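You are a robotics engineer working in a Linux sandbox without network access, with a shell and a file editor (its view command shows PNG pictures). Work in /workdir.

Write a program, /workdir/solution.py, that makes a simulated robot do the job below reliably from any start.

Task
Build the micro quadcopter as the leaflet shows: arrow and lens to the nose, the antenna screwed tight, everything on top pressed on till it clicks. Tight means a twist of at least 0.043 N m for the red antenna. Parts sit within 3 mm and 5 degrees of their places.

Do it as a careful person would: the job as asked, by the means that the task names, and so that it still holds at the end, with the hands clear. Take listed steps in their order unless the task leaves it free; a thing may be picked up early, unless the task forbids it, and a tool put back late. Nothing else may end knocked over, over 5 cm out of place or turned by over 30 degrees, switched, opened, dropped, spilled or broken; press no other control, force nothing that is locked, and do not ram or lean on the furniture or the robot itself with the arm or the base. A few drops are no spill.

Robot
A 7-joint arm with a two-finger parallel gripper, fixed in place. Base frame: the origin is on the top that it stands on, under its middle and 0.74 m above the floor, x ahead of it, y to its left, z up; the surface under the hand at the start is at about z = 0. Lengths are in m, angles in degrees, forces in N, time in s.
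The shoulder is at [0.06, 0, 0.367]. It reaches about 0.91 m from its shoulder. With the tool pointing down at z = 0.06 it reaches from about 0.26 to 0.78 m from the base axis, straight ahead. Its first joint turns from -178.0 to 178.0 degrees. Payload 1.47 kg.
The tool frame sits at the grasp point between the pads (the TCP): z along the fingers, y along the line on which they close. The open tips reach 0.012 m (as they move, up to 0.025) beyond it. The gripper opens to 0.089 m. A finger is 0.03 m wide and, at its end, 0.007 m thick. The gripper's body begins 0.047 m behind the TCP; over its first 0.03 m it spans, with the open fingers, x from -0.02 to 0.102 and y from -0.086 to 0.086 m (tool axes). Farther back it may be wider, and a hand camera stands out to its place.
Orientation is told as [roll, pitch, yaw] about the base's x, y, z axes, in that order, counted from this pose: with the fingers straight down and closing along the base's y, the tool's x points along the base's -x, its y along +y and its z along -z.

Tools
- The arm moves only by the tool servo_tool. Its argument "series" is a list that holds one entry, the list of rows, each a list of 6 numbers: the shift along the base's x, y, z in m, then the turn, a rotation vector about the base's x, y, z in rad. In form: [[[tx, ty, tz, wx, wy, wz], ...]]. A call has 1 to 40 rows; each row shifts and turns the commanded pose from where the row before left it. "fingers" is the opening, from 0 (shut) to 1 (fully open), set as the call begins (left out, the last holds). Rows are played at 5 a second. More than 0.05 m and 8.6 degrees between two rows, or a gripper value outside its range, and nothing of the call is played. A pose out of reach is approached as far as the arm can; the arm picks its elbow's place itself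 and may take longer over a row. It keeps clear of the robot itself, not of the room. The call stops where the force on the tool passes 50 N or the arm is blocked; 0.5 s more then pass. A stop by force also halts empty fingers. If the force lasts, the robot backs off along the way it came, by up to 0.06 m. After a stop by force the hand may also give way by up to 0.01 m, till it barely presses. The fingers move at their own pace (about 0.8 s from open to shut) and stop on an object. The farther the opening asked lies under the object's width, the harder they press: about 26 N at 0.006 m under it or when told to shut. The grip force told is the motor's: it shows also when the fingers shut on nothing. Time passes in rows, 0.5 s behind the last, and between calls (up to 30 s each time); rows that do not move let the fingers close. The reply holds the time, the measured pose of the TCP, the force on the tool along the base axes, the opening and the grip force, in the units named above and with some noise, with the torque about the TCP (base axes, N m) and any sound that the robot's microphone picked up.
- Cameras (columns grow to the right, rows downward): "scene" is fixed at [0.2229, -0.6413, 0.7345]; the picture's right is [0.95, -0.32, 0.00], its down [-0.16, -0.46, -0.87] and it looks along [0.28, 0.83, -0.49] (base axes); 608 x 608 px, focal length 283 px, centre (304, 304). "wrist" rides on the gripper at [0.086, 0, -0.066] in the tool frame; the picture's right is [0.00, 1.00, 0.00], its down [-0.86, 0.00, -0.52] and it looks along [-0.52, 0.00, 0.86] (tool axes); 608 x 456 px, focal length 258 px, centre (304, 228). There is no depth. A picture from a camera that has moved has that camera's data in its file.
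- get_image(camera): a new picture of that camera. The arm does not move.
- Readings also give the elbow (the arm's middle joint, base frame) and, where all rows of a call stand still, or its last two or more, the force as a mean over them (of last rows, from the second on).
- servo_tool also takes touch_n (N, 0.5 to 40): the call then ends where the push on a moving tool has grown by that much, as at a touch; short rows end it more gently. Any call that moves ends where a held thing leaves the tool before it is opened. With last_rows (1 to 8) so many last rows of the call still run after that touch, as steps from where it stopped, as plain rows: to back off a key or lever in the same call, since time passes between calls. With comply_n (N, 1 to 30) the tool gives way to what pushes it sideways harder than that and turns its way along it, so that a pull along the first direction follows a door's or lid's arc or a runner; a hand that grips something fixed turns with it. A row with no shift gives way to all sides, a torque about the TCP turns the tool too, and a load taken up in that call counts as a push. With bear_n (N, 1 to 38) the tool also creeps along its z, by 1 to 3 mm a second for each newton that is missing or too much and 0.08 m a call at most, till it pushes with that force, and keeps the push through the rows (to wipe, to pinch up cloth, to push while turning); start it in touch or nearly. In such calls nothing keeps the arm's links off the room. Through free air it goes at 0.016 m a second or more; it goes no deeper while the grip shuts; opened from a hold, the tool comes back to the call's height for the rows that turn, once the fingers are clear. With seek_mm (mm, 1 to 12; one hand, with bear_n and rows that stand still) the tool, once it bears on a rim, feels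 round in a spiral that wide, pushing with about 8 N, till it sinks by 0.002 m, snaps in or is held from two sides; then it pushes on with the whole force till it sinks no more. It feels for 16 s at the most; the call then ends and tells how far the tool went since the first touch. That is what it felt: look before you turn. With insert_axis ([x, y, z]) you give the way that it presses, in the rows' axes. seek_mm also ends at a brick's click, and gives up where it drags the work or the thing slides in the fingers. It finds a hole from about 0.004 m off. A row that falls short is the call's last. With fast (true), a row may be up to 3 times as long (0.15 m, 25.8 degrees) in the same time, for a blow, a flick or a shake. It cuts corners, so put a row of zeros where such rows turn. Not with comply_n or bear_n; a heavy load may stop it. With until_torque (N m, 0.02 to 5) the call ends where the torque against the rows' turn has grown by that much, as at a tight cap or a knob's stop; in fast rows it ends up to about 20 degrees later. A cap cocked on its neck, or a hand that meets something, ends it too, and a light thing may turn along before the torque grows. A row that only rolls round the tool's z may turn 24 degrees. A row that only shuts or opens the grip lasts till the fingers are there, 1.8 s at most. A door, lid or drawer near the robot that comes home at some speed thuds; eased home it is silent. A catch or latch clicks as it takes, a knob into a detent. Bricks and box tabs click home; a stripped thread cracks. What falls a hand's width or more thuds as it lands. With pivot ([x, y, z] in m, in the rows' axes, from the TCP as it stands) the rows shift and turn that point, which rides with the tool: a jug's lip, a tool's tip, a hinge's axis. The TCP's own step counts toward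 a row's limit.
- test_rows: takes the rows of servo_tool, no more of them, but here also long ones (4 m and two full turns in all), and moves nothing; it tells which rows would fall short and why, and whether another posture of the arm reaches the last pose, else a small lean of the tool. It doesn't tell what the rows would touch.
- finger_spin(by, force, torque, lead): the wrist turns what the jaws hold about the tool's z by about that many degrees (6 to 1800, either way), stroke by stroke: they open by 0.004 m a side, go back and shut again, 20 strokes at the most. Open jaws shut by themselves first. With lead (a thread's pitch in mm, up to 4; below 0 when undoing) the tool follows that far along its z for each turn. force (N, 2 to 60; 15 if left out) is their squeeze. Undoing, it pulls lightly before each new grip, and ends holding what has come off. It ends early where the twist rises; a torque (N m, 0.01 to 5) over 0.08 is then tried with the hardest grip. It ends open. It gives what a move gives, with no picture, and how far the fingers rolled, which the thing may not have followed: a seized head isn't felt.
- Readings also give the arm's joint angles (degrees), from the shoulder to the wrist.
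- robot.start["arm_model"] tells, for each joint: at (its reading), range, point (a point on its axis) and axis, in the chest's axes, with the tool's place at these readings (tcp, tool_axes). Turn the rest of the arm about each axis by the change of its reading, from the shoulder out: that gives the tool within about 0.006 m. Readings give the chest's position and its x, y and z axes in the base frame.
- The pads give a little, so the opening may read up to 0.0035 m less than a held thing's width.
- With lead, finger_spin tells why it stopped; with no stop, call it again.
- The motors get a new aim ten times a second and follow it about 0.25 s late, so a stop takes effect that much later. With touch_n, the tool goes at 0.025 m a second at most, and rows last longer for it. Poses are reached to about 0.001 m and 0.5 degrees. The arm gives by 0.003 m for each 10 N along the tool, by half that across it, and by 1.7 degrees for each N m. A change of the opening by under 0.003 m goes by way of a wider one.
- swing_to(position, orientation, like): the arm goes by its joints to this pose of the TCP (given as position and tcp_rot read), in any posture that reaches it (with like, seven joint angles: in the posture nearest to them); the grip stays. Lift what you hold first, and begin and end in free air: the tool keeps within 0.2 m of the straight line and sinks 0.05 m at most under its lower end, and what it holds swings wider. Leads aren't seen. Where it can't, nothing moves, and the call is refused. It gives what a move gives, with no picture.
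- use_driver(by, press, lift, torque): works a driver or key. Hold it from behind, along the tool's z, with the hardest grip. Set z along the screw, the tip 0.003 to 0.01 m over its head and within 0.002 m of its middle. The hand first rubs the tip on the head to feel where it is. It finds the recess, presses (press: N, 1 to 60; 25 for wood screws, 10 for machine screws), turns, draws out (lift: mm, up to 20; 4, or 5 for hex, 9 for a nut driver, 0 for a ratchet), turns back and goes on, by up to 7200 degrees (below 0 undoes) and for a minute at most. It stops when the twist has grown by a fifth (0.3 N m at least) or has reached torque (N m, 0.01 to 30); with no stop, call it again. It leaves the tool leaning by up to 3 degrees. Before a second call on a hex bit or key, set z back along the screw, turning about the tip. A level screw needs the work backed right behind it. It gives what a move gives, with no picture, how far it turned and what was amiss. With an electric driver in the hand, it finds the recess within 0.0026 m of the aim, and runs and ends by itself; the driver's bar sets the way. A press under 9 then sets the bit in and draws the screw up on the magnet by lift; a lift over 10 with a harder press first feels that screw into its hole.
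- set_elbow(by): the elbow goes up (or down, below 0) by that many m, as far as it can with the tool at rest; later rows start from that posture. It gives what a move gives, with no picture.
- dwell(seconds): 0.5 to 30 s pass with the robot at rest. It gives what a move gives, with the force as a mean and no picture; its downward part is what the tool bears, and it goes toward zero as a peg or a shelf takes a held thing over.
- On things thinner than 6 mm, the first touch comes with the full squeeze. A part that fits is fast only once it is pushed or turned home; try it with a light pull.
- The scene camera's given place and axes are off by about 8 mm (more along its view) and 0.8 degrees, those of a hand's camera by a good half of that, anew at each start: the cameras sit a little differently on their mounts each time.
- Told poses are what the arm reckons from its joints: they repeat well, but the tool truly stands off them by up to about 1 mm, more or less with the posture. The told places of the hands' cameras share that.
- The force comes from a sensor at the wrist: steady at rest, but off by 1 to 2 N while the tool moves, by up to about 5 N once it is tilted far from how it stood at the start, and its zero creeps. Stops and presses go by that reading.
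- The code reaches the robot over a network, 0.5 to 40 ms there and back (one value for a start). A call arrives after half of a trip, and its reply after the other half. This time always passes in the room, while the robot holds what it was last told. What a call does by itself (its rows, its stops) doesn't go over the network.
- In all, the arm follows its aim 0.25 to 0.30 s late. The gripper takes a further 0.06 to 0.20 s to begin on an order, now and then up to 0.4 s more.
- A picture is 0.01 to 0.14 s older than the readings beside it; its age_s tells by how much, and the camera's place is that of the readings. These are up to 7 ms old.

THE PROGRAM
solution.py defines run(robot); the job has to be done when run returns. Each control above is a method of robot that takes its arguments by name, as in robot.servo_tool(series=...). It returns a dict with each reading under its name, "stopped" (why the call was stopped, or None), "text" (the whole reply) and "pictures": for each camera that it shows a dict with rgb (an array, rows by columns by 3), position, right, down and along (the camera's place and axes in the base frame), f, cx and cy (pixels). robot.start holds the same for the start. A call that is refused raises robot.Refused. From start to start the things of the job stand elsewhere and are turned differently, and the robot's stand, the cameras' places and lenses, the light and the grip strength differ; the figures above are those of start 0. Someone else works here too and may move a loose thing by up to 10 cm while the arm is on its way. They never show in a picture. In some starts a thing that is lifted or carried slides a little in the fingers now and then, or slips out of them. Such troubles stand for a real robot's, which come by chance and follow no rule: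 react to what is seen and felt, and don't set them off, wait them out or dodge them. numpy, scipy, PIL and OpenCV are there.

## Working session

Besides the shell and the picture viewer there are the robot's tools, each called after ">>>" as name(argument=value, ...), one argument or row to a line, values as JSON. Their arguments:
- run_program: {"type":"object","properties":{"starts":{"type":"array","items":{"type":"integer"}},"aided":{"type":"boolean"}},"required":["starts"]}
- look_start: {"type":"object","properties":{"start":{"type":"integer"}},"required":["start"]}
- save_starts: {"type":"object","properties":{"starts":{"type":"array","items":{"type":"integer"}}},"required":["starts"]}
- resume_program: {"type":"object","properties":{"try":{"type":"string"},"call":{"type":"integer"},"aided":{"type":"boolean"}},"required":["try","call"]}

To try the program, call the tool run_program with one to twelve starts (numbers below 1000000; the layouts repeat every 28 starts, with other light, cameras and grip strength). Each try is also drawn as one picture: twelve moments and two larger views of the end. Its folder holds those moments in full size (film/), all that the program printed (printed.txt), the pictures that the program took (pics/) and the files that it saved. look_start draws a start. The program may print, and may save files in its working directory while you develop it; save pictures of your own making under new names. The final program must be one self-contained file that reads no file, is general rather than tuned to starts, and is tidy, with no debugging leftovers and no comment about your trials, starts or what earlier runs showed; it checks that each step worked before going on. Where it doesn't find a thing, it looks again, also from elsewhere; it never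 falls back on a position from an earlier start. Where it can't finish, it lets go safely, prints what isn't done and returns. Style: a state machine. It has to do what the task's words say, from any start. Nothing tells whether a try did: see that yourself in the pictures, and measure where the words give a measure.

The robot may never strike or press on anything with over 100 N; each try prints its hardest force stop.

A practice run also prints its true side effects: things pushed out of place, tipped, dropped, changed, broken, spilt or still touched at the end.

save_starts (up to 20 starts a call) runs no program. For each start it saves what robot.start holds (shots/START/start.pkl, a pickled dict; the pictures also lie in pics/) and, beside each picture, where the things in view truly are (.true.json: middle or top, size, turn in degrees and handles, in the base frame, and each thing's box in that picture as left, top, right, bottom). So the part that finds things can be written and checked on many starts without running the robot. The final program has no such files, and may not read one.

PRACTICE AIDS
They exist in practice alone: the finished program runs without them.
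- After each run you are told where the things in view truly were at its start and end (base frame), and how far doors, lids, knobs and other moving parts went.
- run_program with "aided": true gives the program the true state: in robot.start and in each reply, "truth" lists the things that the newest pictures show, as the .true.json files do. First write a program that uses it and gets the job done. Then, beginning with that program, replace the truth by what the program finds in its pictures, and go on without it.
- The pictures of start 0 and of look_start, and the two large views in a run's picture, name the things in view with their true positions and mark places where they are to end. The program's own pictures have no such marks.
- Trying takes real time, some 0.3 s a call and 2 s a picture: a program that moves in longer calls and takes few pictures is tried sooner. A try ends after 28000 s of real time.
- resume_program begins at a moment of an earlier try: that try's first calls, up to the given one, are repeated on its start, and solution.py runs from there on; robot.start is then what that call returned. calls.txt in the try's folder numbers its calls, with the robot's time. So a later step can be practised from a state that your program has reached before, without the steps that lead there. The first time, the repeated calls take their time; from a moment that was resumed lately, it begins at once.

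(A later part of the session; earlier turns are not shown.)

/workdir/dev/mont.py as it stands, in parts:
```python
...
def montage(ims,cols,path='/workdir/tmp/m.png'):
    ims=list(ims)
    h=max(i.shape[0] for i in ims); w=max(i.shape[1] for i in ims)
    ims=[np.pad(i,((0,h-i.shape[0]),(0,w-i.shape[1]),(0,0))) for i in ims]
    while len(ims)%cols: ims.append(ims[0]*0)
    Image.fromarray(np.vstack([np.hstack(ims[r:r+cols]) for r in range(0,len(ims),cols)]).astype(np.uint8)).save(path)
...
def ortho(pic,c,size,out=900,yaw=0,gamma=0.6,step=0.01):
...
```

>>> run_program(
  starts=[158,168,171,172,173,174,175,176,177,178,179,180],
)

```text
start 158: the program ran to its end; ended at 565 s after 324 calls; force stops 0; side effects: none; picture: runs/062_start158/film.png
truly, at the start (base frame, m): green flight controller middle [0.465, 0.387, 0.025], turned 117.0 degrees; blue camera middle [0.589, 0.402, 0.028], turned 124.0 degrees; yellow cover middle [0.687, 0.407, 0.023], turned 91.0 degrees; slim purple battery middle [0.713, 0.273, 0.01], turned 38.0 degrees; red antenna middle [0.248, 0.246, 0.048], turned 43.0 degrees; white duct middle [0.236, 0.129, 0.024], turned -93.0 degrees; white duct middle [0.096, 0.399, 0.029], turned -53.0 degrees; white duct middle [0.344, 0.151, 0.029], turned -16.0 degrees; white duct middle [0.192, 0.319, 0.029], turned 112.0 degrees; orange propeller middle [0.549, 0.241, 0.025], turned 141.0 degrees; orange propeller middle [0.578, 0.327, 0.025], turned -138.0 degrees; green propeller middle [0.466, 0.106, 0.007], turned 87.0 degrees; green propeller middle [0.294, 0.284, 0.025], turned -93.0 degrees; carbon frame middle [0.375, 0.28, 0.042], turned 0.0 degrees; blue jig board middle [0.375, 0.28, 0.017], turned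 0.0 degrees; quadcopter leaflet middle [0.447, 0.551, 0.133], turned 3.0 degrees
truly, at the end (base frame, m): blue camera middle [0.375, 0.228, 0.047], turned 0.0 degrees; yellow cover middle [0.375, 0.28, 0.05], turned -180.0 degrees; slim purple battery middle [0.375, 0.28, 0.066], turned 0.0 degrees; red antenna middle [0.375, 0.327, 0.072], turned 42.0 degrees; white duct middle [0.375, 0.281, 0.087], turned -63.0 degrees; white duct middle [0.096, 0.399, 0.029], turned -53.0 degrees; white duct middle [0.344, 0.151, 0.029], turned -16.0 degrees; white duct middle [0.192, 0.319, 0.029], turned 112.0 degrees; orange propeller middle [0.549, 0.241, 0.025], turned 141.0 degrees; orange propeller middle [0.578, 0.327, 0.025], turned -138.0 degrees; green propeller middle [0.466, 0.106, 0.007], turned 87.0 degrees; green propeller middle [0.575, 0.095, 0.007], turned -54.0 degrees; carbon frame middle [0.375, 0.28, 0.042], turned 0.0 degrees; blue jig board middle [0.375, 0.28, 0.017], turned 0.0 degrees; quadcopter leaflet middle [0.447, 0.551, 0.133], turned 3.0 degrees
SEAT: it found no way there; nothing moved
SET_DOWN: it found no way there; nothing moved
SET_DOWN: it found no way there; nothing moved
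SET_DOWN: it found no way there; nothing moved
SET_DOWN: it found no way there; nothing moved
SET_DOWN: it found no way there; nothing moved
SET_DOWN: it found no way there; nothing moved
SET_DOWN: it found no way there; nothing moved
SET_DOWN: it found no way there; nothing moved
SET_DOWN: it found no way there; nothing moved
SET_DOWN: it found no way there; nothing moved
SET_DOWN: it found no way there; nothing moved
SET_DOWN: it found no way there; nothing moved
Not done: duct, duct, duct, duct, orange propeller, green propeller, green propeller, orange propeller.

start 168: the program ran to its end; ended at 813 s after 505 calls; force stops 0; side effects: none; picture: runs/062_start168/film.png
truly, at the start (base frame, m): green flight controller middle [0.553, 0.336, 0.025], turned 11.0 degrees; blue camera middle [0.252, 0.206, 0.028], turned -8.0 degrees; yellow cover middle [0.614, 0.215, 0.031], turned -27.0 degrees; slim purple battery middle [0.611, 0.116, 0.01], turned 100.0 degrees; red antenna middle [0.21, 0.232, 0.048], turned -66.0 degrees; white duct middle [0.187, 0.154, 0.029], turned 162.0 degrees; white duct middle [0.115, 0.376, 0.029], turned -124.0 degrees; white duct middle [0.427, 0.156, 0.029], turned -147.0 degrees; white duct middle [0.478, 0.384, 0.029], turned 168.0 degrees; orange propeller middle [0.272, 0.107, 0.007], turned -138.0 degrees; orange propeller middle [0.717, 0.339, 0.007], turned -179.0 degrees; green propeller middle [0.348, 0.107, 0.007], turned -30.0 degrees; green propeller middle [0.633, 0.389, 0.025], turned 159.0 degrees; quadcopter leaflet middle [0.403, 0.542, 0.133], turned -2.0 degrees; carbon frame middle [0.375, 0.28, 0.042], turned 0.0 degrees; blue jig board middle [0.375, 0.28, 0.017], turned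 0.0 degrees
truly, at the end (base frame, m): blue camera middle [0.375, 0.228, 0.047], turned 0.0 degrees; yellow cover middle [0.375, 0.28, 0.05], turned 0.0 degrees; slim purple battery middle [0.375, 0.28, 0.066], turned 0.0 degrees; red antenna middle [0.375, 0.327, 0.072], turned -101.0 degrees; white duct middle [0.425, 0.238, 0.048], turned 120.0 degrees; white duct middle [0.325, 0.322, 0.048], turned 120.0 degrees; white duct middle [0.425, 0.322, 0.048], turned -120.0 degrees; white duct middle [0.325, 0.238, 0.048], turned -121.0 degrees; orange propeller middle [0.325, 0.238, 0.058], turned 180.0 degrees; orange propeller middle [0.425, 0.322, 0.058], turned 180.0 degrees; green propeller middle [0.325, 0.322, 0.058], turned 0.0 degrees; green propeller middle [0.425, 0.238, 0.058], turned 180.0 degrees; carbon frame middle [0.375, 0.28, 0.042], turned 0.0 degrees; blue jig board middle [0.375, 0.28, 0.017], turned 0.0 degrees; quadcopter leaflet middle [0.403, 0.542, 0.133], turned -2.0 degrees
SEAT: the orange propeller slipped out of the fingers
The quadcopter is built.

start 171: the program ran to its end; ended at 987 s after 204 calls; force stops 0; side effects: none; picture: runs/062_start171/film.png
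truly, at the start (base frame, m): green flight controller middle [0.616, 0.145, 0.025], turned 93.0 degrees; blue camera middle [0.262, 0.181, 0.01], turned -113.0 degrees; yellow cover middle [0.229, -0.024, 0.013], turned -60.0 degrees; slim purple battery middle [0.319, -0.131, 0.01], turned 146.0 degrees; red antenna middle [0.351, 0.25, 0.03], turned -150.0 degrees; white duct middle [0.693, 0.218, 0.029], turned -48.0 degrees; white duct middle [0.625, 0.314, 0.029], turned 123.0 degrees; white duct middle [0.782, 0.31, 0.026], turned -17.0 degrees; white duct middle [0.451, 0.343, 0.023], turned -73.0 degrees; orange propeller middle [0.453, 0.262, 0.025], turned -133.0 degrees; orange propeller middle [0.291, 0.113, 0.025], turned -58.0 degrees; green propeller middle [0.401, 0.105, 0.025], turned 80.0 degrees; green propeller middle [0.567, 0.073, 0.025], turned -141.0 degrees; carbon frame middle [0.499, 0.173, 0.042], turned -135.0 degrees; quadcopter leaflet middle [0.676, -0.035, 0.133], turned -136.0 degrees; blue jig board middle [0.499, 0.173, 0.017], turned -135.0 degrees
truly, at the end (base frame, m): green flight controller middle [0.534, 0.165, 0.043], turned -60.0 degrees; blue camera middle [0.262, 0.181, 0.01], turned -113.0 degrees; yellow cover middle [0.229, -0.024, 0.013], turned -60.0 degrees; slim purple battery middle [0.319, -0.131, 0.01], turned 146.0 degrees; red antenna middle [0.351, 0.25, 0.03], turned -150.0 degrees; white duct middle [0.693, 0.218, 0.029], turned -48.0 degrees; white duct middle [0.625, 0.314, 0.029], turned 123.0 degrees; white duct middle [0.782, 0.31, 0.026], turned -17.0 degrees; white duct middle [0.451, 0.343, 0.023], turned -73.0 degrees; orange propeller middle [0.453, 0.262, 0.025], turned -133.0 degrees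; orange propeller middle [0.291, 0.113, 0.025], turned -58.0 degrees; green propeller middle [0.401, 0.105, 0.025], turned 80.0 degrees; green propeller middle [0.567, 0.073, 0.025], turned -141.0 degrees; carbon frame middle [0.499, 0.173, 0.042], turned -135.0 degrees; blue jig board middle [0.499, 0.173, 0.017], turned -135.0 degrees; quadcopter leaflet middle [0.676, -0.035, 0.133], turned -136.0 degrees
SEAT: the flight controller slipped out of the fingers
GRIP: there is no grip on the flight controller
GRIP: there is no grip on the flight controller
GRIP: there is no grip on the flight controller
GRIP: there is no grip on the flight controller
GRIP: there is no grip on the flight controller
GRIP: there is no grip on the flight controller
GRIP: there is no grip on the flight controller
GRIP: there is no grip on the flight controller
GRIP: there is no grip on the flight controller
GRIP: there is no grip on the flight controller
GRIP: there is no grip on the flight controller
GRIP: there is no grip on the flight controller
GRIP: there is no grip on the flight controller
GRIP: there is no grip on the flight controller
GRIP: there is no grip on the flight controller
GRIP: there is no grip on the flight controller
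GRIP: there is no grip on the flight controller
GRIP: there is no grip on the flight controller
GRIP: there is no grip on the flight controller
GRIP: there is no grip on the flight controller
GRIP: there is no grip on the flight controller
GRIP: there is no grip on the flight controller
GRIP: there is no grip on the flight controller
GRIP: there is no grip on the flight controller
Not done: flight controller, camera, cover, battery, antenna, duct, duct, duct, duct, orange propeller, green propeller, green propeller, orange propeller.

start 172: the program ran to its end; ended at 894 s after 537 calls; force stops 0; side effects: none; picture: runs/062_start172/film.png
truly, at the start (base frame, m): green flight controller middle [0.776, 0.355, 0.007], turned 56.0 degrees; blue camera middle [0.639, 0.323, 0.028], turned -142.0 degrees; yellow cover middle [0.687, 0.436, 0.021], turned -69.0 degrees; slim purple battery middle [0.765, 0.159, 0.01], turned -177.0 degrees; red antenna middle [0.241, 0.236, 0.048], turned 45.0 degrees; white duct middle [0.233, 0.177, 0.029], turned 169.0 degrees; white duct middle [0.528, 0.083, 0.011], turned -60.0 degrees; white duct middle [0.322, 0.11, 0.02], turned 64.0 degrees; white duct middle [0.227, 0.297, 0.029], turned -169.0 degrees; orange propeller middle [0.392, 0.384, 0.025], turned 44.0 degrees; orange propeller middle [0.653, 0.15, 0.025], turned 79.0 degrees; green propeller middle [0.246, 0.102, 0.007], turned -97.0 degrees; green propeller middle [0.441, 0.116, 0.007], turned -69.0 degrees; carbon frame middle [0.425, 0.28, 0.042], turned 0.0 degrees; blue jig board middle [0.425, 0.28, 0.017], turned 0.0 degrees
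truly, at the end (base frame, m): blue camera middle [0.425, 0.228, 0.047], turned 0.0 degrees; yellow cover middle [0.425, 0.279, 0.05], turned 0.0 degrees; slim purple battery middle [0.425, 0.279, 0.066], turned 0.0 degrees; red antenna middle [0.425, 0.326, 0.072], turned 40.0 degrees; white duct middle [0.375, 0.237, 0.048], turned 119.0 degrees; white duct middle [0.475, 0.321, 0.048], turned 119.0 degrees; white duct middle [0.475, 0.237, 0.048], turned 0.0 degrees; white duct middle [0.375, 0.321, 0.048], turned 119.0 degrees; orange propeller middle [0.475, 0.321, 0.058], turned 0.0 degrees; orange propeller middle [0.375, 0.237, 0.058], turned 0.0 degrees; green propeller middle [0.475, 0.237, 0.058], turned 179.0 degrees; green propeller middle [0.375, 0.321, 0.058], turned 0.0 degrees; carbon frame middle [0.425, 0.279, 0.042], turned 0.0 degrees; blue jig board middle [0.425, 0.28, 0.017], turned 0.0 degrees; quadcopter leaflet middle [0.409, 0.534, 0.133], turned 1.0 degrees
GRIP: the fingers missed the cover
The quadcopter is built.

start 173: the program ran to its end; ended at 742 s after 462 calls; force stops 0; side effects: none; picture: runs/062_start173/film.png
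truly, at the start (base frame, m): green flight controller middle [0.688, 0.105, 0.007], turned -3.0 degrees; blue camera middle [0.323, 0.233, 0.028], turned 155.0 degrees; yellow cover middle [0.769, 0.335, 0.013], turned -91.0 degrees; slim purple battery middle [0.563, 0.112, 0.01], turned 53.0 degrees; red antenna middle [0.17, 0.319, 0.048], turned -84.0 degrees; white duct middle [0.185, 0.205, 0.029], turned 0.0 degrees; white duct middle [0.305, 0.131, 0.025], turned 20.0 degrees; white duct middle [0.41, 0.081, 0.011], turned -66.0 degrees; white duct middle [0.316, 0.341, 0.029], turned 176.0 degrees; orange propeller middle [0.727, 0.237, 0.007], turned 98.0 degrees; orange propeller middle [0.573, 0.243, 0.025], turned -164.0 degrees; green propeller middle [0.768, 0.242, 0.007], turned -98.0 degrees; green propeller middle [0.632, 0.265, 0.025], turned -88.0 degrees; carbon frame middle [0.425, 0.28, 0.042], turned 0.0 degrees; quadcopter leaflet middle [0.437, 0.547, 0.133], turned -1.0 degrees; blue jig board middle [0.425, 0.28, 0.017], turned 0.0 degrees
truly, at the end (base frame, m): blue camera middle [0.425, 0.229, 0.047], turned 1.0 degrees; yellow cover middle [0.425, 0.28, 0.05], turned 0.0 degrees; slim purple battery middle [0.425, 0.28, 0.066], turned 1.0 degrees; red antenna middle [0.425, 0.327, 0.072], turned -129.0 degrees; white duct middle [0.375, 0.238, 0.048], turned 0.0 degrees; white duct middle [0.375, 0.322, 0.048], turned 121.0 degrees; white duct middle [0.475, 0.322, 0.048], turned 119.0 degrees; white duct middle [0.475, 0.238, 0.048], turned 119.0 degrees; orange propeller middle [0.475, 0.322, 0.058], turned 0.0 degrees; orange propeller middle [0.375, 0.238, 0.058], turned -179.0 degrees; green propeller middle [0.475,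 0.238, 0.058], turned 0.0 degrees; green propeller middle [0.375, 0.322, 0.058], turned -179.0 degrees; carbon frame middle [0.425, 0.28, 0.042], turned 0.0 degrees; blue jig board middle [0.425, 0.28, 0.017], turned 0.0 degrees; quadcopter leaflet middle [0.437, 0.547, 0.133], turned -1.0 degrees
GRIP: the camera has been moved
INSPECT: the camera is not where it was seen
The quadcopter is built.

start 174: the program ran to its end; ended at 738 s after 464 calls; force stops 0; side effects: none; picture: runs/062_start174/film.png
truly, at the start (base frame, m): green flight controller middle [0.62, 0.108, 0.007], turned -58.0 degrees; blue camera middle [0.607, 0.177, 0.028], turned 46.0 degrees; yellow cover middle [0.756, 0.108, 0.013], turned -141.0 degrees; slim purple battery middle [0.518, 0.141, 0.028], turned -136.0 degrees; red antenna middle [0.397, 0.167, 0.048], turned -134.0 degrees; white duct middle [0.235, 0.205, 0.029], turned 0.0 degrees; white duct middle [0.593, 0.367, 0.029], turned 155.0 degrees; white duct middle [0.345, 0.086, 0.011], turned -43.0 degrees; white duct middle [0.314, 0.347, 0.029], turned 28.0 degrees; orange propeller middle [0.428, 0.083, 0.007], turned 132.0 degrees; orange propeller middle [0.826, 0.296, 0.007], turned 90.0 degrees; green propeller middle [0.687, 0.191, 0.025], turned 159.0 degrees; green propeller middle [0.462, 0.368, 0.025], turned -166.0 degrees
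truly, at the end (base frame, m): blue camera middle [0.475, 0.228, 0.047], turned -1.0 degrees; yellow cover middle [0.475, 0.28, 0.05], turned 0.0 degrees; slim purple battery middle [0.475, 0.28, 0.066], turned 0.0 degrees; red antenna middle [0.475, 0.327, 0.072], turned -134.0 degrees; white duct middle [0.425, 0.322, 0.048], turned 120.0 degrees; white duct middle [0.425, 0.238, 0.048], turned 120.0 degrees; white duct middle [0.525, 0.238, 0.048], turned 120.0 degrees; white duct middle [0.525, 0.322, 0.048], turned 0.0 degrees; orange propeller middle [0.525, 0.322, 0.058], turned 180.0 degrees; orange propeller middle [0.425, 0.238, 0.058], turned 180.0 degrees; green propeller middle [0.525, 0.238, 0.058], turned -180.0 degrees; green propeller middle [0.425, 0.322, 0.058], turned 179.0 degrees; carbon frame middle [0.475, 0.28, 0.042], turned 0.0 degrees; blue jig board middle [0.475, 0.28, 0.017], turned 0.0 degrees; quadcopter leaflet middle [0.49, 0.537, 0.133], turned -1.0 degrees
GRIP: the duct has been moved
INSPECT: the duct is not where it was seen
The quadcopter is built.

start 175: the program ran to its end; ended at 762 s after 462 calls; force stops 0; side effects: none; picture: runs/062_start175/film.png
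truly, at the start (base frame, m): green flight controller middle [0.723, 0.18, 0.025], turned -19.0 degrees; blue camera middle [0.802, 0.163, 0.01], turned -78.0 degrees; yellow cover middle [0.723, 0.068, 0.017], turned -66.0 degrees; slim purple battery middle [0.667, 0.168, 0.028], turned 177.0 degrees; red antenna middle [0.398, 0.331, 0.048], turned -177.0 degrees; white duct middle [0.425, 0.063, 0.02], turned -129.0 degrees; white duct middle [0.308, 0.05, 0.011], turned -113.0 degrees; white duct middle [0.317, 0.166, 0.029], turned -47.0 degrees; white duct middle [0.319, 0.333, 0.029], turned -24.0 degrees; orange propeller middle [0.801, 0.257, 0.007], turned 101.0 degrees; orange propeller middle [0.762, 0.363, 0.025], turned 113.0 degrees; green propeller middle [0.517, 0.073, 0.007], turned 166.0 degrees; green propeller middle [0.497, 0.346, 0.025], turned 114.0 degrees
truly, at the end (base frame, m): blue camera middle [0.475, 0.179, 0.047], turned 0.0 degrees; yellow cover middle [0.475, 0.23, 0.05], turned 0.0 degrees; slim purple battery middle [0.475, 0.23, 0.066], turned 0.0 degrees; red antenna middle [0.475, 0.277, 0.072], turned 177.0 degrees; white duct middle [0.525, 0.188, 0.048], turned -120.0 degrees; white duct middle [0.525, 0.272, 0.048], turned -120.0 degrees; white duct middle [0.425, 0.272, 0.048], turned -120.0 degrees; white duct middle [0.425, 0.188, 0.048], turned 120.0 degrees; orange propeller middle [0.525, 0.272, 0.058], turned -180.0 degrees; orange propeller middle [0.425, 0.188, 0.058], turned -180.0 degrees; green propeller middle [0.525, 0.188, 0.058], turned 180.0 degrees; green propeller middle [0.425, 0.272, 0.058], turned 0.0 degrees; carbon frame middle [0.475, 0.23, 0.042], turned 0.0 degrees; blue jig board middle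 [0.475, 0.23, 0.017], turned 0.0 degrees; quadcopter leaflet middle [0.499, 0.502, 0.133], turned 1.0 degrees
GRIP: the green propeller has been moved
INSPECT: the green propeller is not where it was seen
The quadcopter is built.

start 176: the program ran to its end; ended at 843 s after 513 calls; force stops 0; side effects: none; picture: runs/062_start176/film.png
truly, at the start (base frame, m): green flight controller middle [0.508, 0.032, 0.025], turned -156.0 degrees; blue camera middle [0.396, -0.238, 0.01], turned -154.0 degrees; yellow cover middle [0.6, -0.127, 0.031], turned -131.0 degrees; slim purple battery middle [0.439, -0.223, 0.028], turned -138.0 degrees; red antenna middle [0.306, 0.074, 0.048], turned -15.0 degrees; white duct middle [0.24, 0.049, 0.029], turned -45.0 degrees; white duct middle [0.298, -0.062, 0.029], turned -104.0 degrees; white duct middle [0.368, 0.155, 0.029], turned -71.0 degrees; white duct middle [0.41, 0.045, 0.029], turned 89.0 degrees; orange propeller middle [0.702, -0.132, 0.025], turned 168.0 degrees; orange propeller middle [0.578, -0.294, 0.025], turned 145.0 degrees; green propeller middle [0.35, -0.145, 0.025], turned 45.0 degrees; green propeller middle [0.741, -0.238, 0.007], turned -160.0 degrees; carbon frame middle [0.463, -0.067, 0.042], turned -45.0 degrees; blue jig board middle [0.463, -0.067, 0.017], turned -45.0 degrees; quadcopter leaflet middle [0.588, 0.199, 0.133], turned -44.0 degrees
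truly, at the end (base frame, m): blue camera middle [0.427, -0.103, 0.047], turned -46.0 degrees; yellow cover middle [0.463, -0.067, 0.05], turned -45.0 degrees; slim purple battery middle [0.463, -0.067, 0.066], turned -45.0 degrees; red antenna middle [0.496, -0.034, 0.072], turned -163.0 degrees; white duct middle [0.398, -0.061, 0.048], turned 75.0 degrees; white duct middle [0.469, -0.132, 0.048], turned -166.0 degrees; white duct middle [0.528, -0.073, 0.048], turned -165.0 degrees; white duct middle [0.458, -0.002, 0.048], turned -165.0 degrees; orange propeller middle [0.398, -0.061, 0.058], turned 135.0 degrees; orange propeller middle [0.528, -0.073, 0.058], turned 135.0 degrees; green propeller middle [0.458, -0.002, 0.058], turned -45.0 degrees; green propeller middle [0.469, -0.132, 0.058], turned 135.0 degrees; carbon frame middle [0.463, -0.067, 0.042], turned -45.0 degrees; blue jig board middle [0.463, -0.067, 0.017], turned -45.0 degrees; quadcopter leaflet middle [0.588, 0.199, 0.133], turned -44.0 degrees
SEAT: the battery slipped out of the fingers
SEAT: the battery slipped out of the fingers
The quadcopter is built.

start 177: the program ran to its end; ended at 705 s after 432 calls; force stops 0; side effects: none; picture: runs/062_start177/film.png
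truly, at the start (base frame, m): green flight controller middle [0.371, 0.174, 0.025], turned -172.0 degrees; blue camera middle [0.596, 0.104, 0.01], turned 85.0 degrees; yellow cover middle [0.476, 0.117, 0.017], turned 120.0 degrees; slim purple battery middle [0.555, 0.189, 0.028], turned 84.0 degrees; red antenna middle [0.169, 0.396, 0.048], turned 35.0 degrees; white duct middle [0.185, 0.205, 0.029], turned 0.0 degrees; white duct middle [0.413, 0.386, 0.029], turned 81.0 degrees; white duct middle [0.172, 0.332, 0.029], turned 0.0 degrees; white duct middle [0.257, 0.106, 0.011], turned 9.0 degrees; orange propeller middle [0.685, 0.378, 0.025], turned 173.0 degrees; orange propeller middle [0.754, 0.167, 0.007], turned -22.0 degrees; green propeller middle [0.392, 0.106, 0.007], turned -67.0 degrees; green propeller middle [0.601, 0.236, 0.025], turned 161.0 degrees; carbon frame middle [0.425, 0.28, 0.042], turned 0.0 degrees; blue jig board middle [0.425, 0.28, 0.017], turned 0.0 degrees; quadcopter leaflet middle [0.459, 0.548, 0.133], turned -4.0 degrees
truly, at the end (base frame, m): blue camera middle [0.426, 0.228, 0.047], turned 0.0 degrees; yellow cover middle [0.425, 0.28, 0.05], turned 180.0 degrees; slim purple battery middle [0.425, 0.28, 0.066], turned 0.0 degrees; red antenna middle [0.425, 0.327, 0.072], turned 8.0 degrees; white duct middle [0.476, 0.238, 0.048], turned 0.0 degrees; white duct middle [0.376, 0.238, 0.048], turned 0.0 degrees; white duct middle [0.375, 0.322, 0.048], turned -121.0 degrees; white duct middle [0.475, 0.322, 0.048], turned 0.0 degrees; orange propeller middle [0.475, 0.322, 0.058], turned 180.0 degrees; orange propeller middle [0.376, 0.238, 0.058], turned 0.0 degrees; green propeller middle [0.375, 0.322,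 0.058], turned 1.0 degrees; green propeller middle [0.476, 0.238, 0.058], turned 180.0 degrees; carbon frame middle [0.425, 0.28, 0.042], turned 0.0 degrees; blue jig board middle [0.425, 0.28, 0.017], turned 0.0 degrees; quadcopter leaflet middle [0.459, 0.548, 0.133], turned -4.0 degrees
The quadcopter is built.

start 178: the program ran to its end; ended at 812 s after 486 calls; force stops 0; side effects: none; picture: runs/062_start178/film.png
truly, at the start (base frame, m): green flight controller middle [0.505, 0.131, 0.017], turned 127.0 degrees; blue camera middle [0.693, 0.219, 0.028], turned 27.0 degrees; yellow cover middle [0.679, 0.361, 0.031], turned 52.0 degrees; slim purple battery middle [0.791, 0.156, 0.009], turned 171.0 degrees; red antenna middle [0.169, 0.357, 0.03], turned 179.0 degrees; white duct middle [0.32, 0.344, 0.029], turned -121.0 degrees; white duct middle [0.59, 0.381, 0.029], turned -27.0 degrees; white duct middle [0.235, 0.305, 0.029], turned 0.0 degrees; white duct middle [0.335, 0.121, 0.022], turned 134.0 degrees; orange propeller middle [0.582, 0.115, 0.006], turned 98.0 degrees; orange propeller middle [0.565, 0.261, 0.025], turned 76.0 degrees; green propeller middle [0.8, 0.252, 0.007], turned -7.0 degrees; green propeller middle [0.708, 0.088, 0.007], turned 129.0 degrees; carbon frame middle [0.475, 0.28, 0.042], turned 0.0 degrees; quadcopter leaflet middle [0.49, 0.553, 0.133], turned -2.0 degrees; blue jig board middle [0.475, 0.28, 0.017], turned 0.0 degrees
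truly, at the end (base frame, m): blue camera middle [0.475, 0.228, 0.047], turned 0.0 degrees; yellow cover middle [0.475, 0.28, 0.05], turned -180.0 degrees; slim purple battery middle [0.475, 0.28, 0.066], turned 1.0 degrees; red antenna middle [0.475, 0.327, 0.072], turned 153.0 degrees; white duct middle [0.425, 0.238, 0.048], turned 0.0 degrees; white duct middle [0.425, 0.322, 0.048], turned 120.0 degrees; white duct middle [0.525, 0.238, 0.048], turned 120.0 degrees; white duct middle [0.525, 0.322, 0.048], turned 120.0 degrees; orange propeller middle [0.525, 0.322, 0.058], turned -179.0 degrees; orange propeller middle [0.425, 0.238, 0.058], turned 0.0 degrees; green propeller middle [0.525, 0.238, 0.058], turned 180.0 degrees; green propeller middle [0.425, 0.322, 0.058], turned -180.0 degrees; carbon frame middle [0.475, 0.28, 0.042], turned 0.0 degrees; blue jig board middle [0.475, 0.28, 0.017], turned 0.0 degrees; quadcopter leaflet middle [0.49, 0.553, 0.133], turned -2.0 degrees
The quadcopter is built.

start 179: the program ran to its end; ended at 811 s after 496 calls; force stops 0; side effects: none; picture: runs/062_start179/film.png
truly, at the start (base frame, m): green flight controller middle [0.764, 0.168, 0.025], turned 0.0 degrees; blue camera middle [0.487, 0.332, 0.028], turned 98.0 degrees; yellow cover middle [0.4, 0.219, 0.031], turned -49.0 degrees; slim purple battery middle [0.527, 0.119, 0.028], turned -104.0 degrees; red antenna middle [0.354, 0.342, 0.048], turned -94.0 degrees; white duct middle [0.285, 0.155, 0.029], turned 0.0 degrees; white duct middle [0.342, 0.074, 0.023], turned -43.0 degrees; white duct middle [0.275, 0.32, 0.029], turned 72.0 degrees; white duct middle [0.466, 0.04, 0.011], turned 168.0 degrees;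 orange propeller middle [0.408, 0.142, 0.025], turned -9.0 degrees; orange propeller middle [0.799, 0.242, 0.025], turned -45.0 degrees; green propeller middle [0.614, 0.128, 0.025], turned -47.0 degrees; green propeller middle [0.759, 0.352, 0.025], turned 89.0 degrees; landing pad middle [0.03, 0.266, 0.001], its own corners [[-0.137, 0.109, 0.001], [0.19, 0.105, 0.001], [0.189, 0.435, 0.001], [0.007, 0.325, 0.001]], 88% lying open; quadcopter leaflet middle [0.487, 0.508, 0.133], turned 0.0 degrees; carbon frame middle [0.525, 0.23, 0.042], turned 0.0 degrees
truly, at the end (base frame, m): blue camera middle [0.525, 0.178, 0.047], turned 0.0 degrees; yellow cover middle [0.525, 0.23, 0.05], turned 0.0 degrees; slim purple battery middle [0.525, 0.23, 0.066], turned 0.0 degrees; red antenna middle [0.525, 0.277, 0.072], turned -108.0 degrees; white duct middle [0.475, 0.272, 0.048], turned 121.0 degrees; white duct middle [0.575, 0.188, 0.048], turned 119.0 degrees; white duct middle [0.475, 0.188, 0.048], turned 0.0 degrees; white duct middle [0.575, 0.272, 0.048], turned 0.0 degrees; orange propeller middle [0.475, 0.188, 0.058], turned 0.0 degrees; orange propeller middle [0.575, 0.272, 0.058], turned -180.0 degrees; green propeller middle [0.575, 0.188, 0.058], turned 0.0 degrees; green propeller middle [0.475, 0.272, 0.058], turned 0.0 degrees; carbon frame middle [0.525, 0.23, 0.042], turned 0.0 degrees; blue jig board middle [0.525, 0.23, 0.017], turned 0.0 degrees; quadcopter leaflet middle [0.487, 0.508, 0.133], turned 0.0 degrees
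INSPECT: the orange propeller is not where it was seen
GRIP: the fingers missed the orange propeller
INSPECT: the orange propeller is not where it was seen
The quadcopter is built.

start 180: the program ran to its end; ended at 744 s after 454 calls; force stops 0; side effects: none; picture: runs/062_start180/film.png
truly, at the start (base frame, m): green flight controller middle [0.501, 0.383, 0.025], turned 45.0 degrees; blue camera middle [0.674, 0.282, 0.028], turned -37.0 degrees; yellow cover middle [0.622, 0.35, 0.031], turned 168.0 degrees; slim purple battery middle [0.708, 0.356, 0.028], turned -166.0 degrees; red antenna middle [0.555, 0.257, 0.048], turned 71.0 degrees; white duct middle [0.252, 0.091, 0.011], turned 110.0 degrees; white duct middle [0.285, 0.205, 0.029], turned 0.0 degrees; white duct middle [0.307, 0.339, 0.029], turned -56.0 degrees; orange propeller middle [0.35, 0.152, 0.025], turned 9.0 degrees; orange propeller middle [0.691, 0.184, 0.025], turned 146.0 degrees; green propeller middle [0.493, 0.175, 0.025], turned 12.0 degrees; green propeller middle [0.576, 0.101, 0.006], turned -179.0 degrees; carbon frame middle [0.425, 0.28, 0.042], turned 0.0 degrees; blue jig board middle [0.425, 0.28, 0.017], turned 0.0 degrees
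truly, at the end (base frame, m): blue camera middle [0.426, 0.228, 0.047], turned 0.0 degrees; yellow cover middle [0.426, 0.28, 0.05], turned -180.0 degrees; slim purple battery middle [0.426, 0.28, 0.066], turned 0.0 degrees; red antenna middle [0.426, 0.327, 0.072], turned -37.0 degrees; white duct middle [0.476, 0.322, 0.048], turned 120.0 degrees; white duct middle [0.476, 0.238, 0.048], turned 119.0 degrees; white duct middle [0.376, 0.238, 0.048], turned -1.0 degrees; white duct middle [0.376, 0.322, 0.048], turned -120.0 degrees; orange propeller middle [0.476, 0.322, 0.058], turned 0.0 degrees; orange propeller middle [0.376, 0.238, 0.058], turned 180.0 degrees; green propeller middle [0.376, 0.322, 0.058], turned 0.0 degrees; green propeller middle [0.476, 0.238, 0.058], turned 180.0 degrees; carbon frame middle [0.426, 0.28, 0.042], turned 0.0 degrees; blue jig board middle [0.425, 0.28, 0.017], turned 0.0 degrees; quadcopter leaflet middle [0.539, 0.545, 0.133], turned -4.0 degrees
The quadcopter is built.
```

```bash
cd /workdir && export OMP_NUM_THREADS=1 OPENBLAS_NUM_THREADS=1 && tail -62 runs/062_start158/calls.txt | tr '\n' ';'; echo; grep -h -B2 -A4 "straighten" runs/0[3-5]*/trace.txt | cut -c1-230 | head -50; python - <<'E'
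import glob,json,sys
sys.path.insert(0,'dev')
from mont import *
for p in sorted(glob.glob('runs/062_start158/pics/*_wrist.json'))[-7:]:
    j=json.load(open(p)); print(p[-14:],j['position'],j['along'],j['right'])
ims=[np.array(Image.open(f).convert('RGB')) for f in sorted(glob.glob('runs/062_start158/film/*.png'))[-3:]]
ims=[cv2.resize(i,(420,420)) for i in ims]
def load(f):
    j={k:np.array(v) for k,v in json.load(open(f[:-4]+'.json')).items()}; j['rgb']=np.array(Image.open(f).convert('RGB')); return j
for f in sorted(glob.glob('runs/062_start171/pics/*_wrist.png'))[-4:-1]:
    ims.append(ortho(load(f),(.534,.165,.043),.11,420,step=1))
montage(ims,3)
E
```

```text
249 467.3 s servo_tool;250 467.3 s get_image;251 470.8 s servo_tool;252 470.9 s test_rows;253 478.2 s servo_tool;254 478.2 s get_image;255 478.5 s test_rows;256 481.0 s servo_tool;257 482.7 s servo_tool;258 484.3 s servo_tool;259 484.3 s get_image;260 486.2 s set_elbow;261 507.1 s servo_tool;262 508.4 s set_elbow;263 508.5 s test_rows;264 511.0 s servo_tool;265 512.4 s set_elbow;266 512.5 s test_rows;267 513.6 s servo_tool;268 514.5 s set_elbow;269 514.6 s test_rows;270 515.7 s servo_tool;271 516.8 s set_elbow;272 516.9 s test_rows;273 518.0 s servo_tool;274 518.9 s set_elbow;275 519.0 s test_rows;276 520.1 s servo_tool;277 521.1 s set_elbow;278 521.1 s test_rows;279 522.3 s servo_tool;280 523.2 s set_elbow;281 523.2 s test_rows;282 524.4 s servo_tool;283 525.4 s set_elbow;284 525.5 s test_rows;285 526.6 s servo_tool;286 527.6 s set_elbow;287 527.6 s test_rows;288 528.8 s servo_tool;289 529.7 s set_elbow;290 529.7 s test_rows;291 530.9 s servo_tool;292 531.9 s set_elbow;293 532.0 s test_rows;294 533.1 s servo_tool;295 534.0 s set_elbow;296 534.1 s test_rows;297 535.2 s servo_tool;298 536.4 s set_elbow;299 536.4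 s test_rows;300 537.6 s servo_tool;301 546.1 s servo_tool;302 554.4 s servo_tool;303 555.3 s servo_tool;304 556.9 s servo_tool;305 557.8 s set_elbow;306 557.9 s test_rows;307 560.3 s servo_tool;308 562.2 s swing_to;309 562.3 s test_rows;310 564.9 s servo_tool;
== seat #346 t=596.4 tries=0 built=8 duct (224.4,110.4,0.0) tilt 0.0 yaw 112.8 score 0.64
  #347 t=597.5 set_elbow  {'by': 0.3} p=[0.236, 0.0965, 0.069] rot=[0.0, -20.0, 127.8] F=[-0.3, 0.2, -0.3] w=0.0576 g=28.3 j=[116, -11, -102, 174, 34, 14, 34]
  !! straighten [116.4, -10.9, -101.5, 173.8, 33.8, 14.1, 34.2] vs [ 28.   3.  -5. 171.  60.  23.  17.]
  #348 t=614.2 servo_tool 12 {'touch_n': 5} p=[0.2358, 0.0962, 0.2998] rot=[0.2, -20.0, 127.7] F=[-0.1, 0.0, -0.1] w=0.0576 g=27.5 j=[35, -55, -23, 162, 1, 77, 74]
  #349 t=616.4 swing_to  {} p=[0.3754, 0.2796, 0.3393] rot=[0.1, 0.2, -138.7] F=[-0.1, -0.2, 0.1] w=0.0576 g=27.6 j=[42, -10, 0, 125, 0, 64, 0]
  #351 t=620.6 servo_tool 18 {} p=[0.4316, 0.3389, 0.0988] rot=[-0.2, -23.2, -105.1] F=[0.3, 0.3, 0.1] w=0.0576 g=27.2 j=[44, 40, 4, 97, -14, 64, -19]
  #352 image
--
== seat #250 t=447.4 tries=0 built=6 duct (261.7,136.3,16.2) tilt 33.6 yaw 2.4 score 0.78
  #251 t=448.5 set_elbow  {'by': 0.3} p=[0.2707, 0.1182, 0.0801] rot=[-15.7, 19.6, -118.4] F=[-0.4, -2.6, 2.2] w=0.058 g=25.1 j=[84, 6, -62, 167, 81, 30, -121]
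  !! straighten [84.2, 6.3, -62.5, 166.9, 81.1, 30.4, -120.6] vs [  31.    3.  -10.  167.   78.   26. -119.]
  #253 t=453.8 servo_tool 20 {} p=[0.4269, 0.2789, 0.3405] rot=[0.3, 0.4, -112.7] F=[-0.6, -0.3, 0.1] w=0.058 g=25.3 j=[40, -2, -2, 118, 0, 64, -30]
  #254 t=455.1 swing_to  {} p=[0.4267, 0.2792, 0.3401] rot=[0.0, -0.1, -142.5] F=[-0.8, 0.1, 0.5] w=0.058 g=25.2 j=[39, -2, -2, 117, 0, 65, 0]
  #256 t=461.8 servo_tool 30 {} p=[0.3751, 0.3215, 0.098] rot=[1.0, -11.5, 0.6] F=[-1.1, -0.9, 0.9] w=0.058 g=24.8 j=[48, 20, -3, 139, -27, 14, -109]
  #257 image
--
  #274 image
  #275 t=473.5 set_elbow  {'by': 0.3} p=[0.0703, 0.3617, 0.1075] rot=[0.1, -0.1, 29.9] F=[-0.2, 0.0, 0.0] w=0.0888 g=0.0 j=[38, 13, 46, 150, -26, 22, -103]
  !! straighten [37.7, 13.1, 46.2, 150.5, -25.5, 22.2, -103.0] vs [  88.    8.   -0.  152.   -0.   20. -122.]
  #277 t=477.9 servo_tool 19 {} p=[0.3763, 0.2794, 0.3402] rot=[0.1, 0.3, 11.8] F=[0.0, 0.1, 0.0] w=0.0888 g=0.1 j=[20, -10, 20, 125, 4, 65, -154]
  #278 t=481.7 swing_to  {} p=[0.3764, 0.2796, 0.3394] rot=[-0.1, 0.1, -138.5] F=[-0.1, -0.1, 0.1] w=0.0888 g=0.0 j=[36, -10, 6, 125, 1, 64, -1]
  #280 t=486.8 servo_tool 22 {'fingers': 1.0} p=[0.0775, 0.3691, 0.1082] rot=[0.2, 0.2, -149.9] F=[0.0, -0.1, 0.1] w=0.0888 g=0.2 j=[52, 11, 33, 149, -17, 22, 70]
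  #281 image
--
  #312 image
  #313 t=527.5 set_elbow  {'by': 0.3} p=[0.2016, 0.1701, 0.1064] rot=[20.1, 2.0, 135.3] F=[-0.1, 0.3, -0.2] w=0.0888 g=0.0 j=[-21, -3, 72, 161, 5, 40, 92]
  !! straighten [-20.8, -3.2, 72.4, 161.4, 5.0, 39.9, 91.7] vs [ 50.  -1.   0. 161.  -0.  40.  96.]
  #315 t=531.1 servo_tool 15 {} p=[0.3747, 0.2787, 0.3404] rot=[0.2, -0.3, 131.5] F=[0.3, 0.1, 0.1] w=0.0888 g=0.1 j=[-13, -16, 50, 125, 13, 66, 79]
  #316 t=533.4 swing_to  {} p=[0.3739, 0.2798, 0.3399] rot=[0.0, 0.1, -138.0] F=[0.9, 0.1, 0.3] w=0.0888 g=0.0 j=[40, -10, 2, 125, 0, 64, 0]
  #318 t=537.0 servo_tool 15 {'fingers': 1.0} p=[0.2073, 0.1721, 0.1046] rot=[2.1, -20.1, -135.9] F=[-0.4, -0.3, -0.2] w=0.0888 g=0.1 j=[42, 0, 8, 160, 0, 40, 5]
  #319 image
--
== seat #261 t=471.5 tries=0 built=6 duct (185.4,205.0,18.0) tilt 0.0 yaw 0.4 score 0.80
  #262 t=472.7 set_elbow  {'by': 0.3} p=[0.1877, 0.2058, 0.087] rot=[-0.1, -10.0, -164.7] F=[1.0, 0.1, -0.5] w=0.058 g=24.2 j=[-21, 1, 78, 168, 17, 21, 24]
  !! straighten [-21.4, 0.6, 77.8, 167.6, 17.4, 20.7, 24.4] vs [ 58.   0.  -1. 167.  19.  21.  23.]
  #264 t=477.0 servo_tool 17 {} p=[0.4262, 0.2798, 0.3404] rot=[0.2, 0.1, -172.3] F=[1.1, 0.1, -0.4] w=0.058 g=23.7 j=[-17, -4, 53, 117, 3, 65, 28]
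  #265 t=478.9 swing_to  {} p=[0.4251, 0.28, 0.3395] rot=[0.0, 0.1, -142.7] F=[0.9, 0.2, -0.3] w=0.058 g=23.8 j=[28, -2, 9, 117, 0, 65, 0]
  #267 t=482.7 servo_tool 16 {} p=[0.377, 0.323, 0.0981] rot=[0.3, -10.4, -163.7] F=[1.2, 0.2, 0.1] w=0.058 g=23.6 j=[33, 26, 11, 123, -1, 40, 28]
  #268 image
--
  #300 image
  #301 t=530.5 set_elbow  {'by': 0.3} p=[0.2872, 0.1091, 0.0967] rot=[19.4, 4.5, 105.5] F=[1.0, 0.3, -0.2] w=0.0887 g=0.0 j=[86, 11, -57, 155, 14, 40, 91]
  !! straighten [86.3, 10.7, -57.0, 155.3, 14.0, 39.8, 90.9] vs [ 26.   5.  -0. 156.  -1.  39. 102.]
  #303 t=534.6 servo_tool 17 {} p=[0.425, 0.2802, 0.3393] rot=[-0.1, 0.1, 127.6] F=[0.9, 0.5, -0.7] w=0.0887 g=0.0 j=[94, -4, -55, 118, -4, 65, 93]
  #304 t=537.2 swing_to  {} p=[0.4254, 0.2797, 0.3404] rot=[0.1, 0.1, -142.4] F=[1.0, 0.3, -0.5] w=0.0887 g=0.0 j=[39, -2, -2, 117, 0, 65, 0]
  #306 t=542.8 servo_tool 25 {'fingers': 1.0} p=[0.2798, 0.1307, 0.095] rot=[-20.2, 0.5, -60.3] F=[1.3, -0.1, 0.0] w=0.0887 g=0.0 j=[41, 7, -10, 155, 3, 39, -92]
  #307 image
--
  #708 image
  #709 t=1066.7 set_elbow  {'by': 0.3} p=[0.1557, 0.3583, 0.2293] rot=[0.0, -0.1, -74.8] F=[1.0, -0.5, 0.2] w=0.0888 g=0.2 j=[19, -18, 56, 145, 20, 47, -46]
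272_wrist.json [0.4084, 0.2472, 0.2198] [-0.1951, 0.4728, -0.8593] [-0.9251, -0.3797, 0.0011]
275_wrist.json [0.3274, 0.0798, 0.1618] [-0.499, 0.2723, -0.8226] [-0.8152, -0.4693, 0.3393]
278_wrist.json [0.2103, 0.2222, 0.1652] [0.1309, -0.543, -0.8294] [0.6607, 0.6716, -0.3354]
281_wrist.json [0.3367, 0.224, 0.1293] [-0.5762, -0.5202, -0.6303] [0.6998, -0.7125, -0.0515]
285_wrist.json [0.2375, 0.0802, 0.1884] [0.0018, 0.2548, -0.967] [-0.8475, 0.5138, 0.1338]
289_wrist.json [0.3216, 0.1407, 0.1555] [-0.4792, 0.0057, -0.8777] [0.6778, -0.6329, -0.3742]
294_wrist.json [0.3205, 0.1414, 0.1554] [-0.4795, 0.0062, -0.8775] [0.6772, -0.6334, -0.3745]
```

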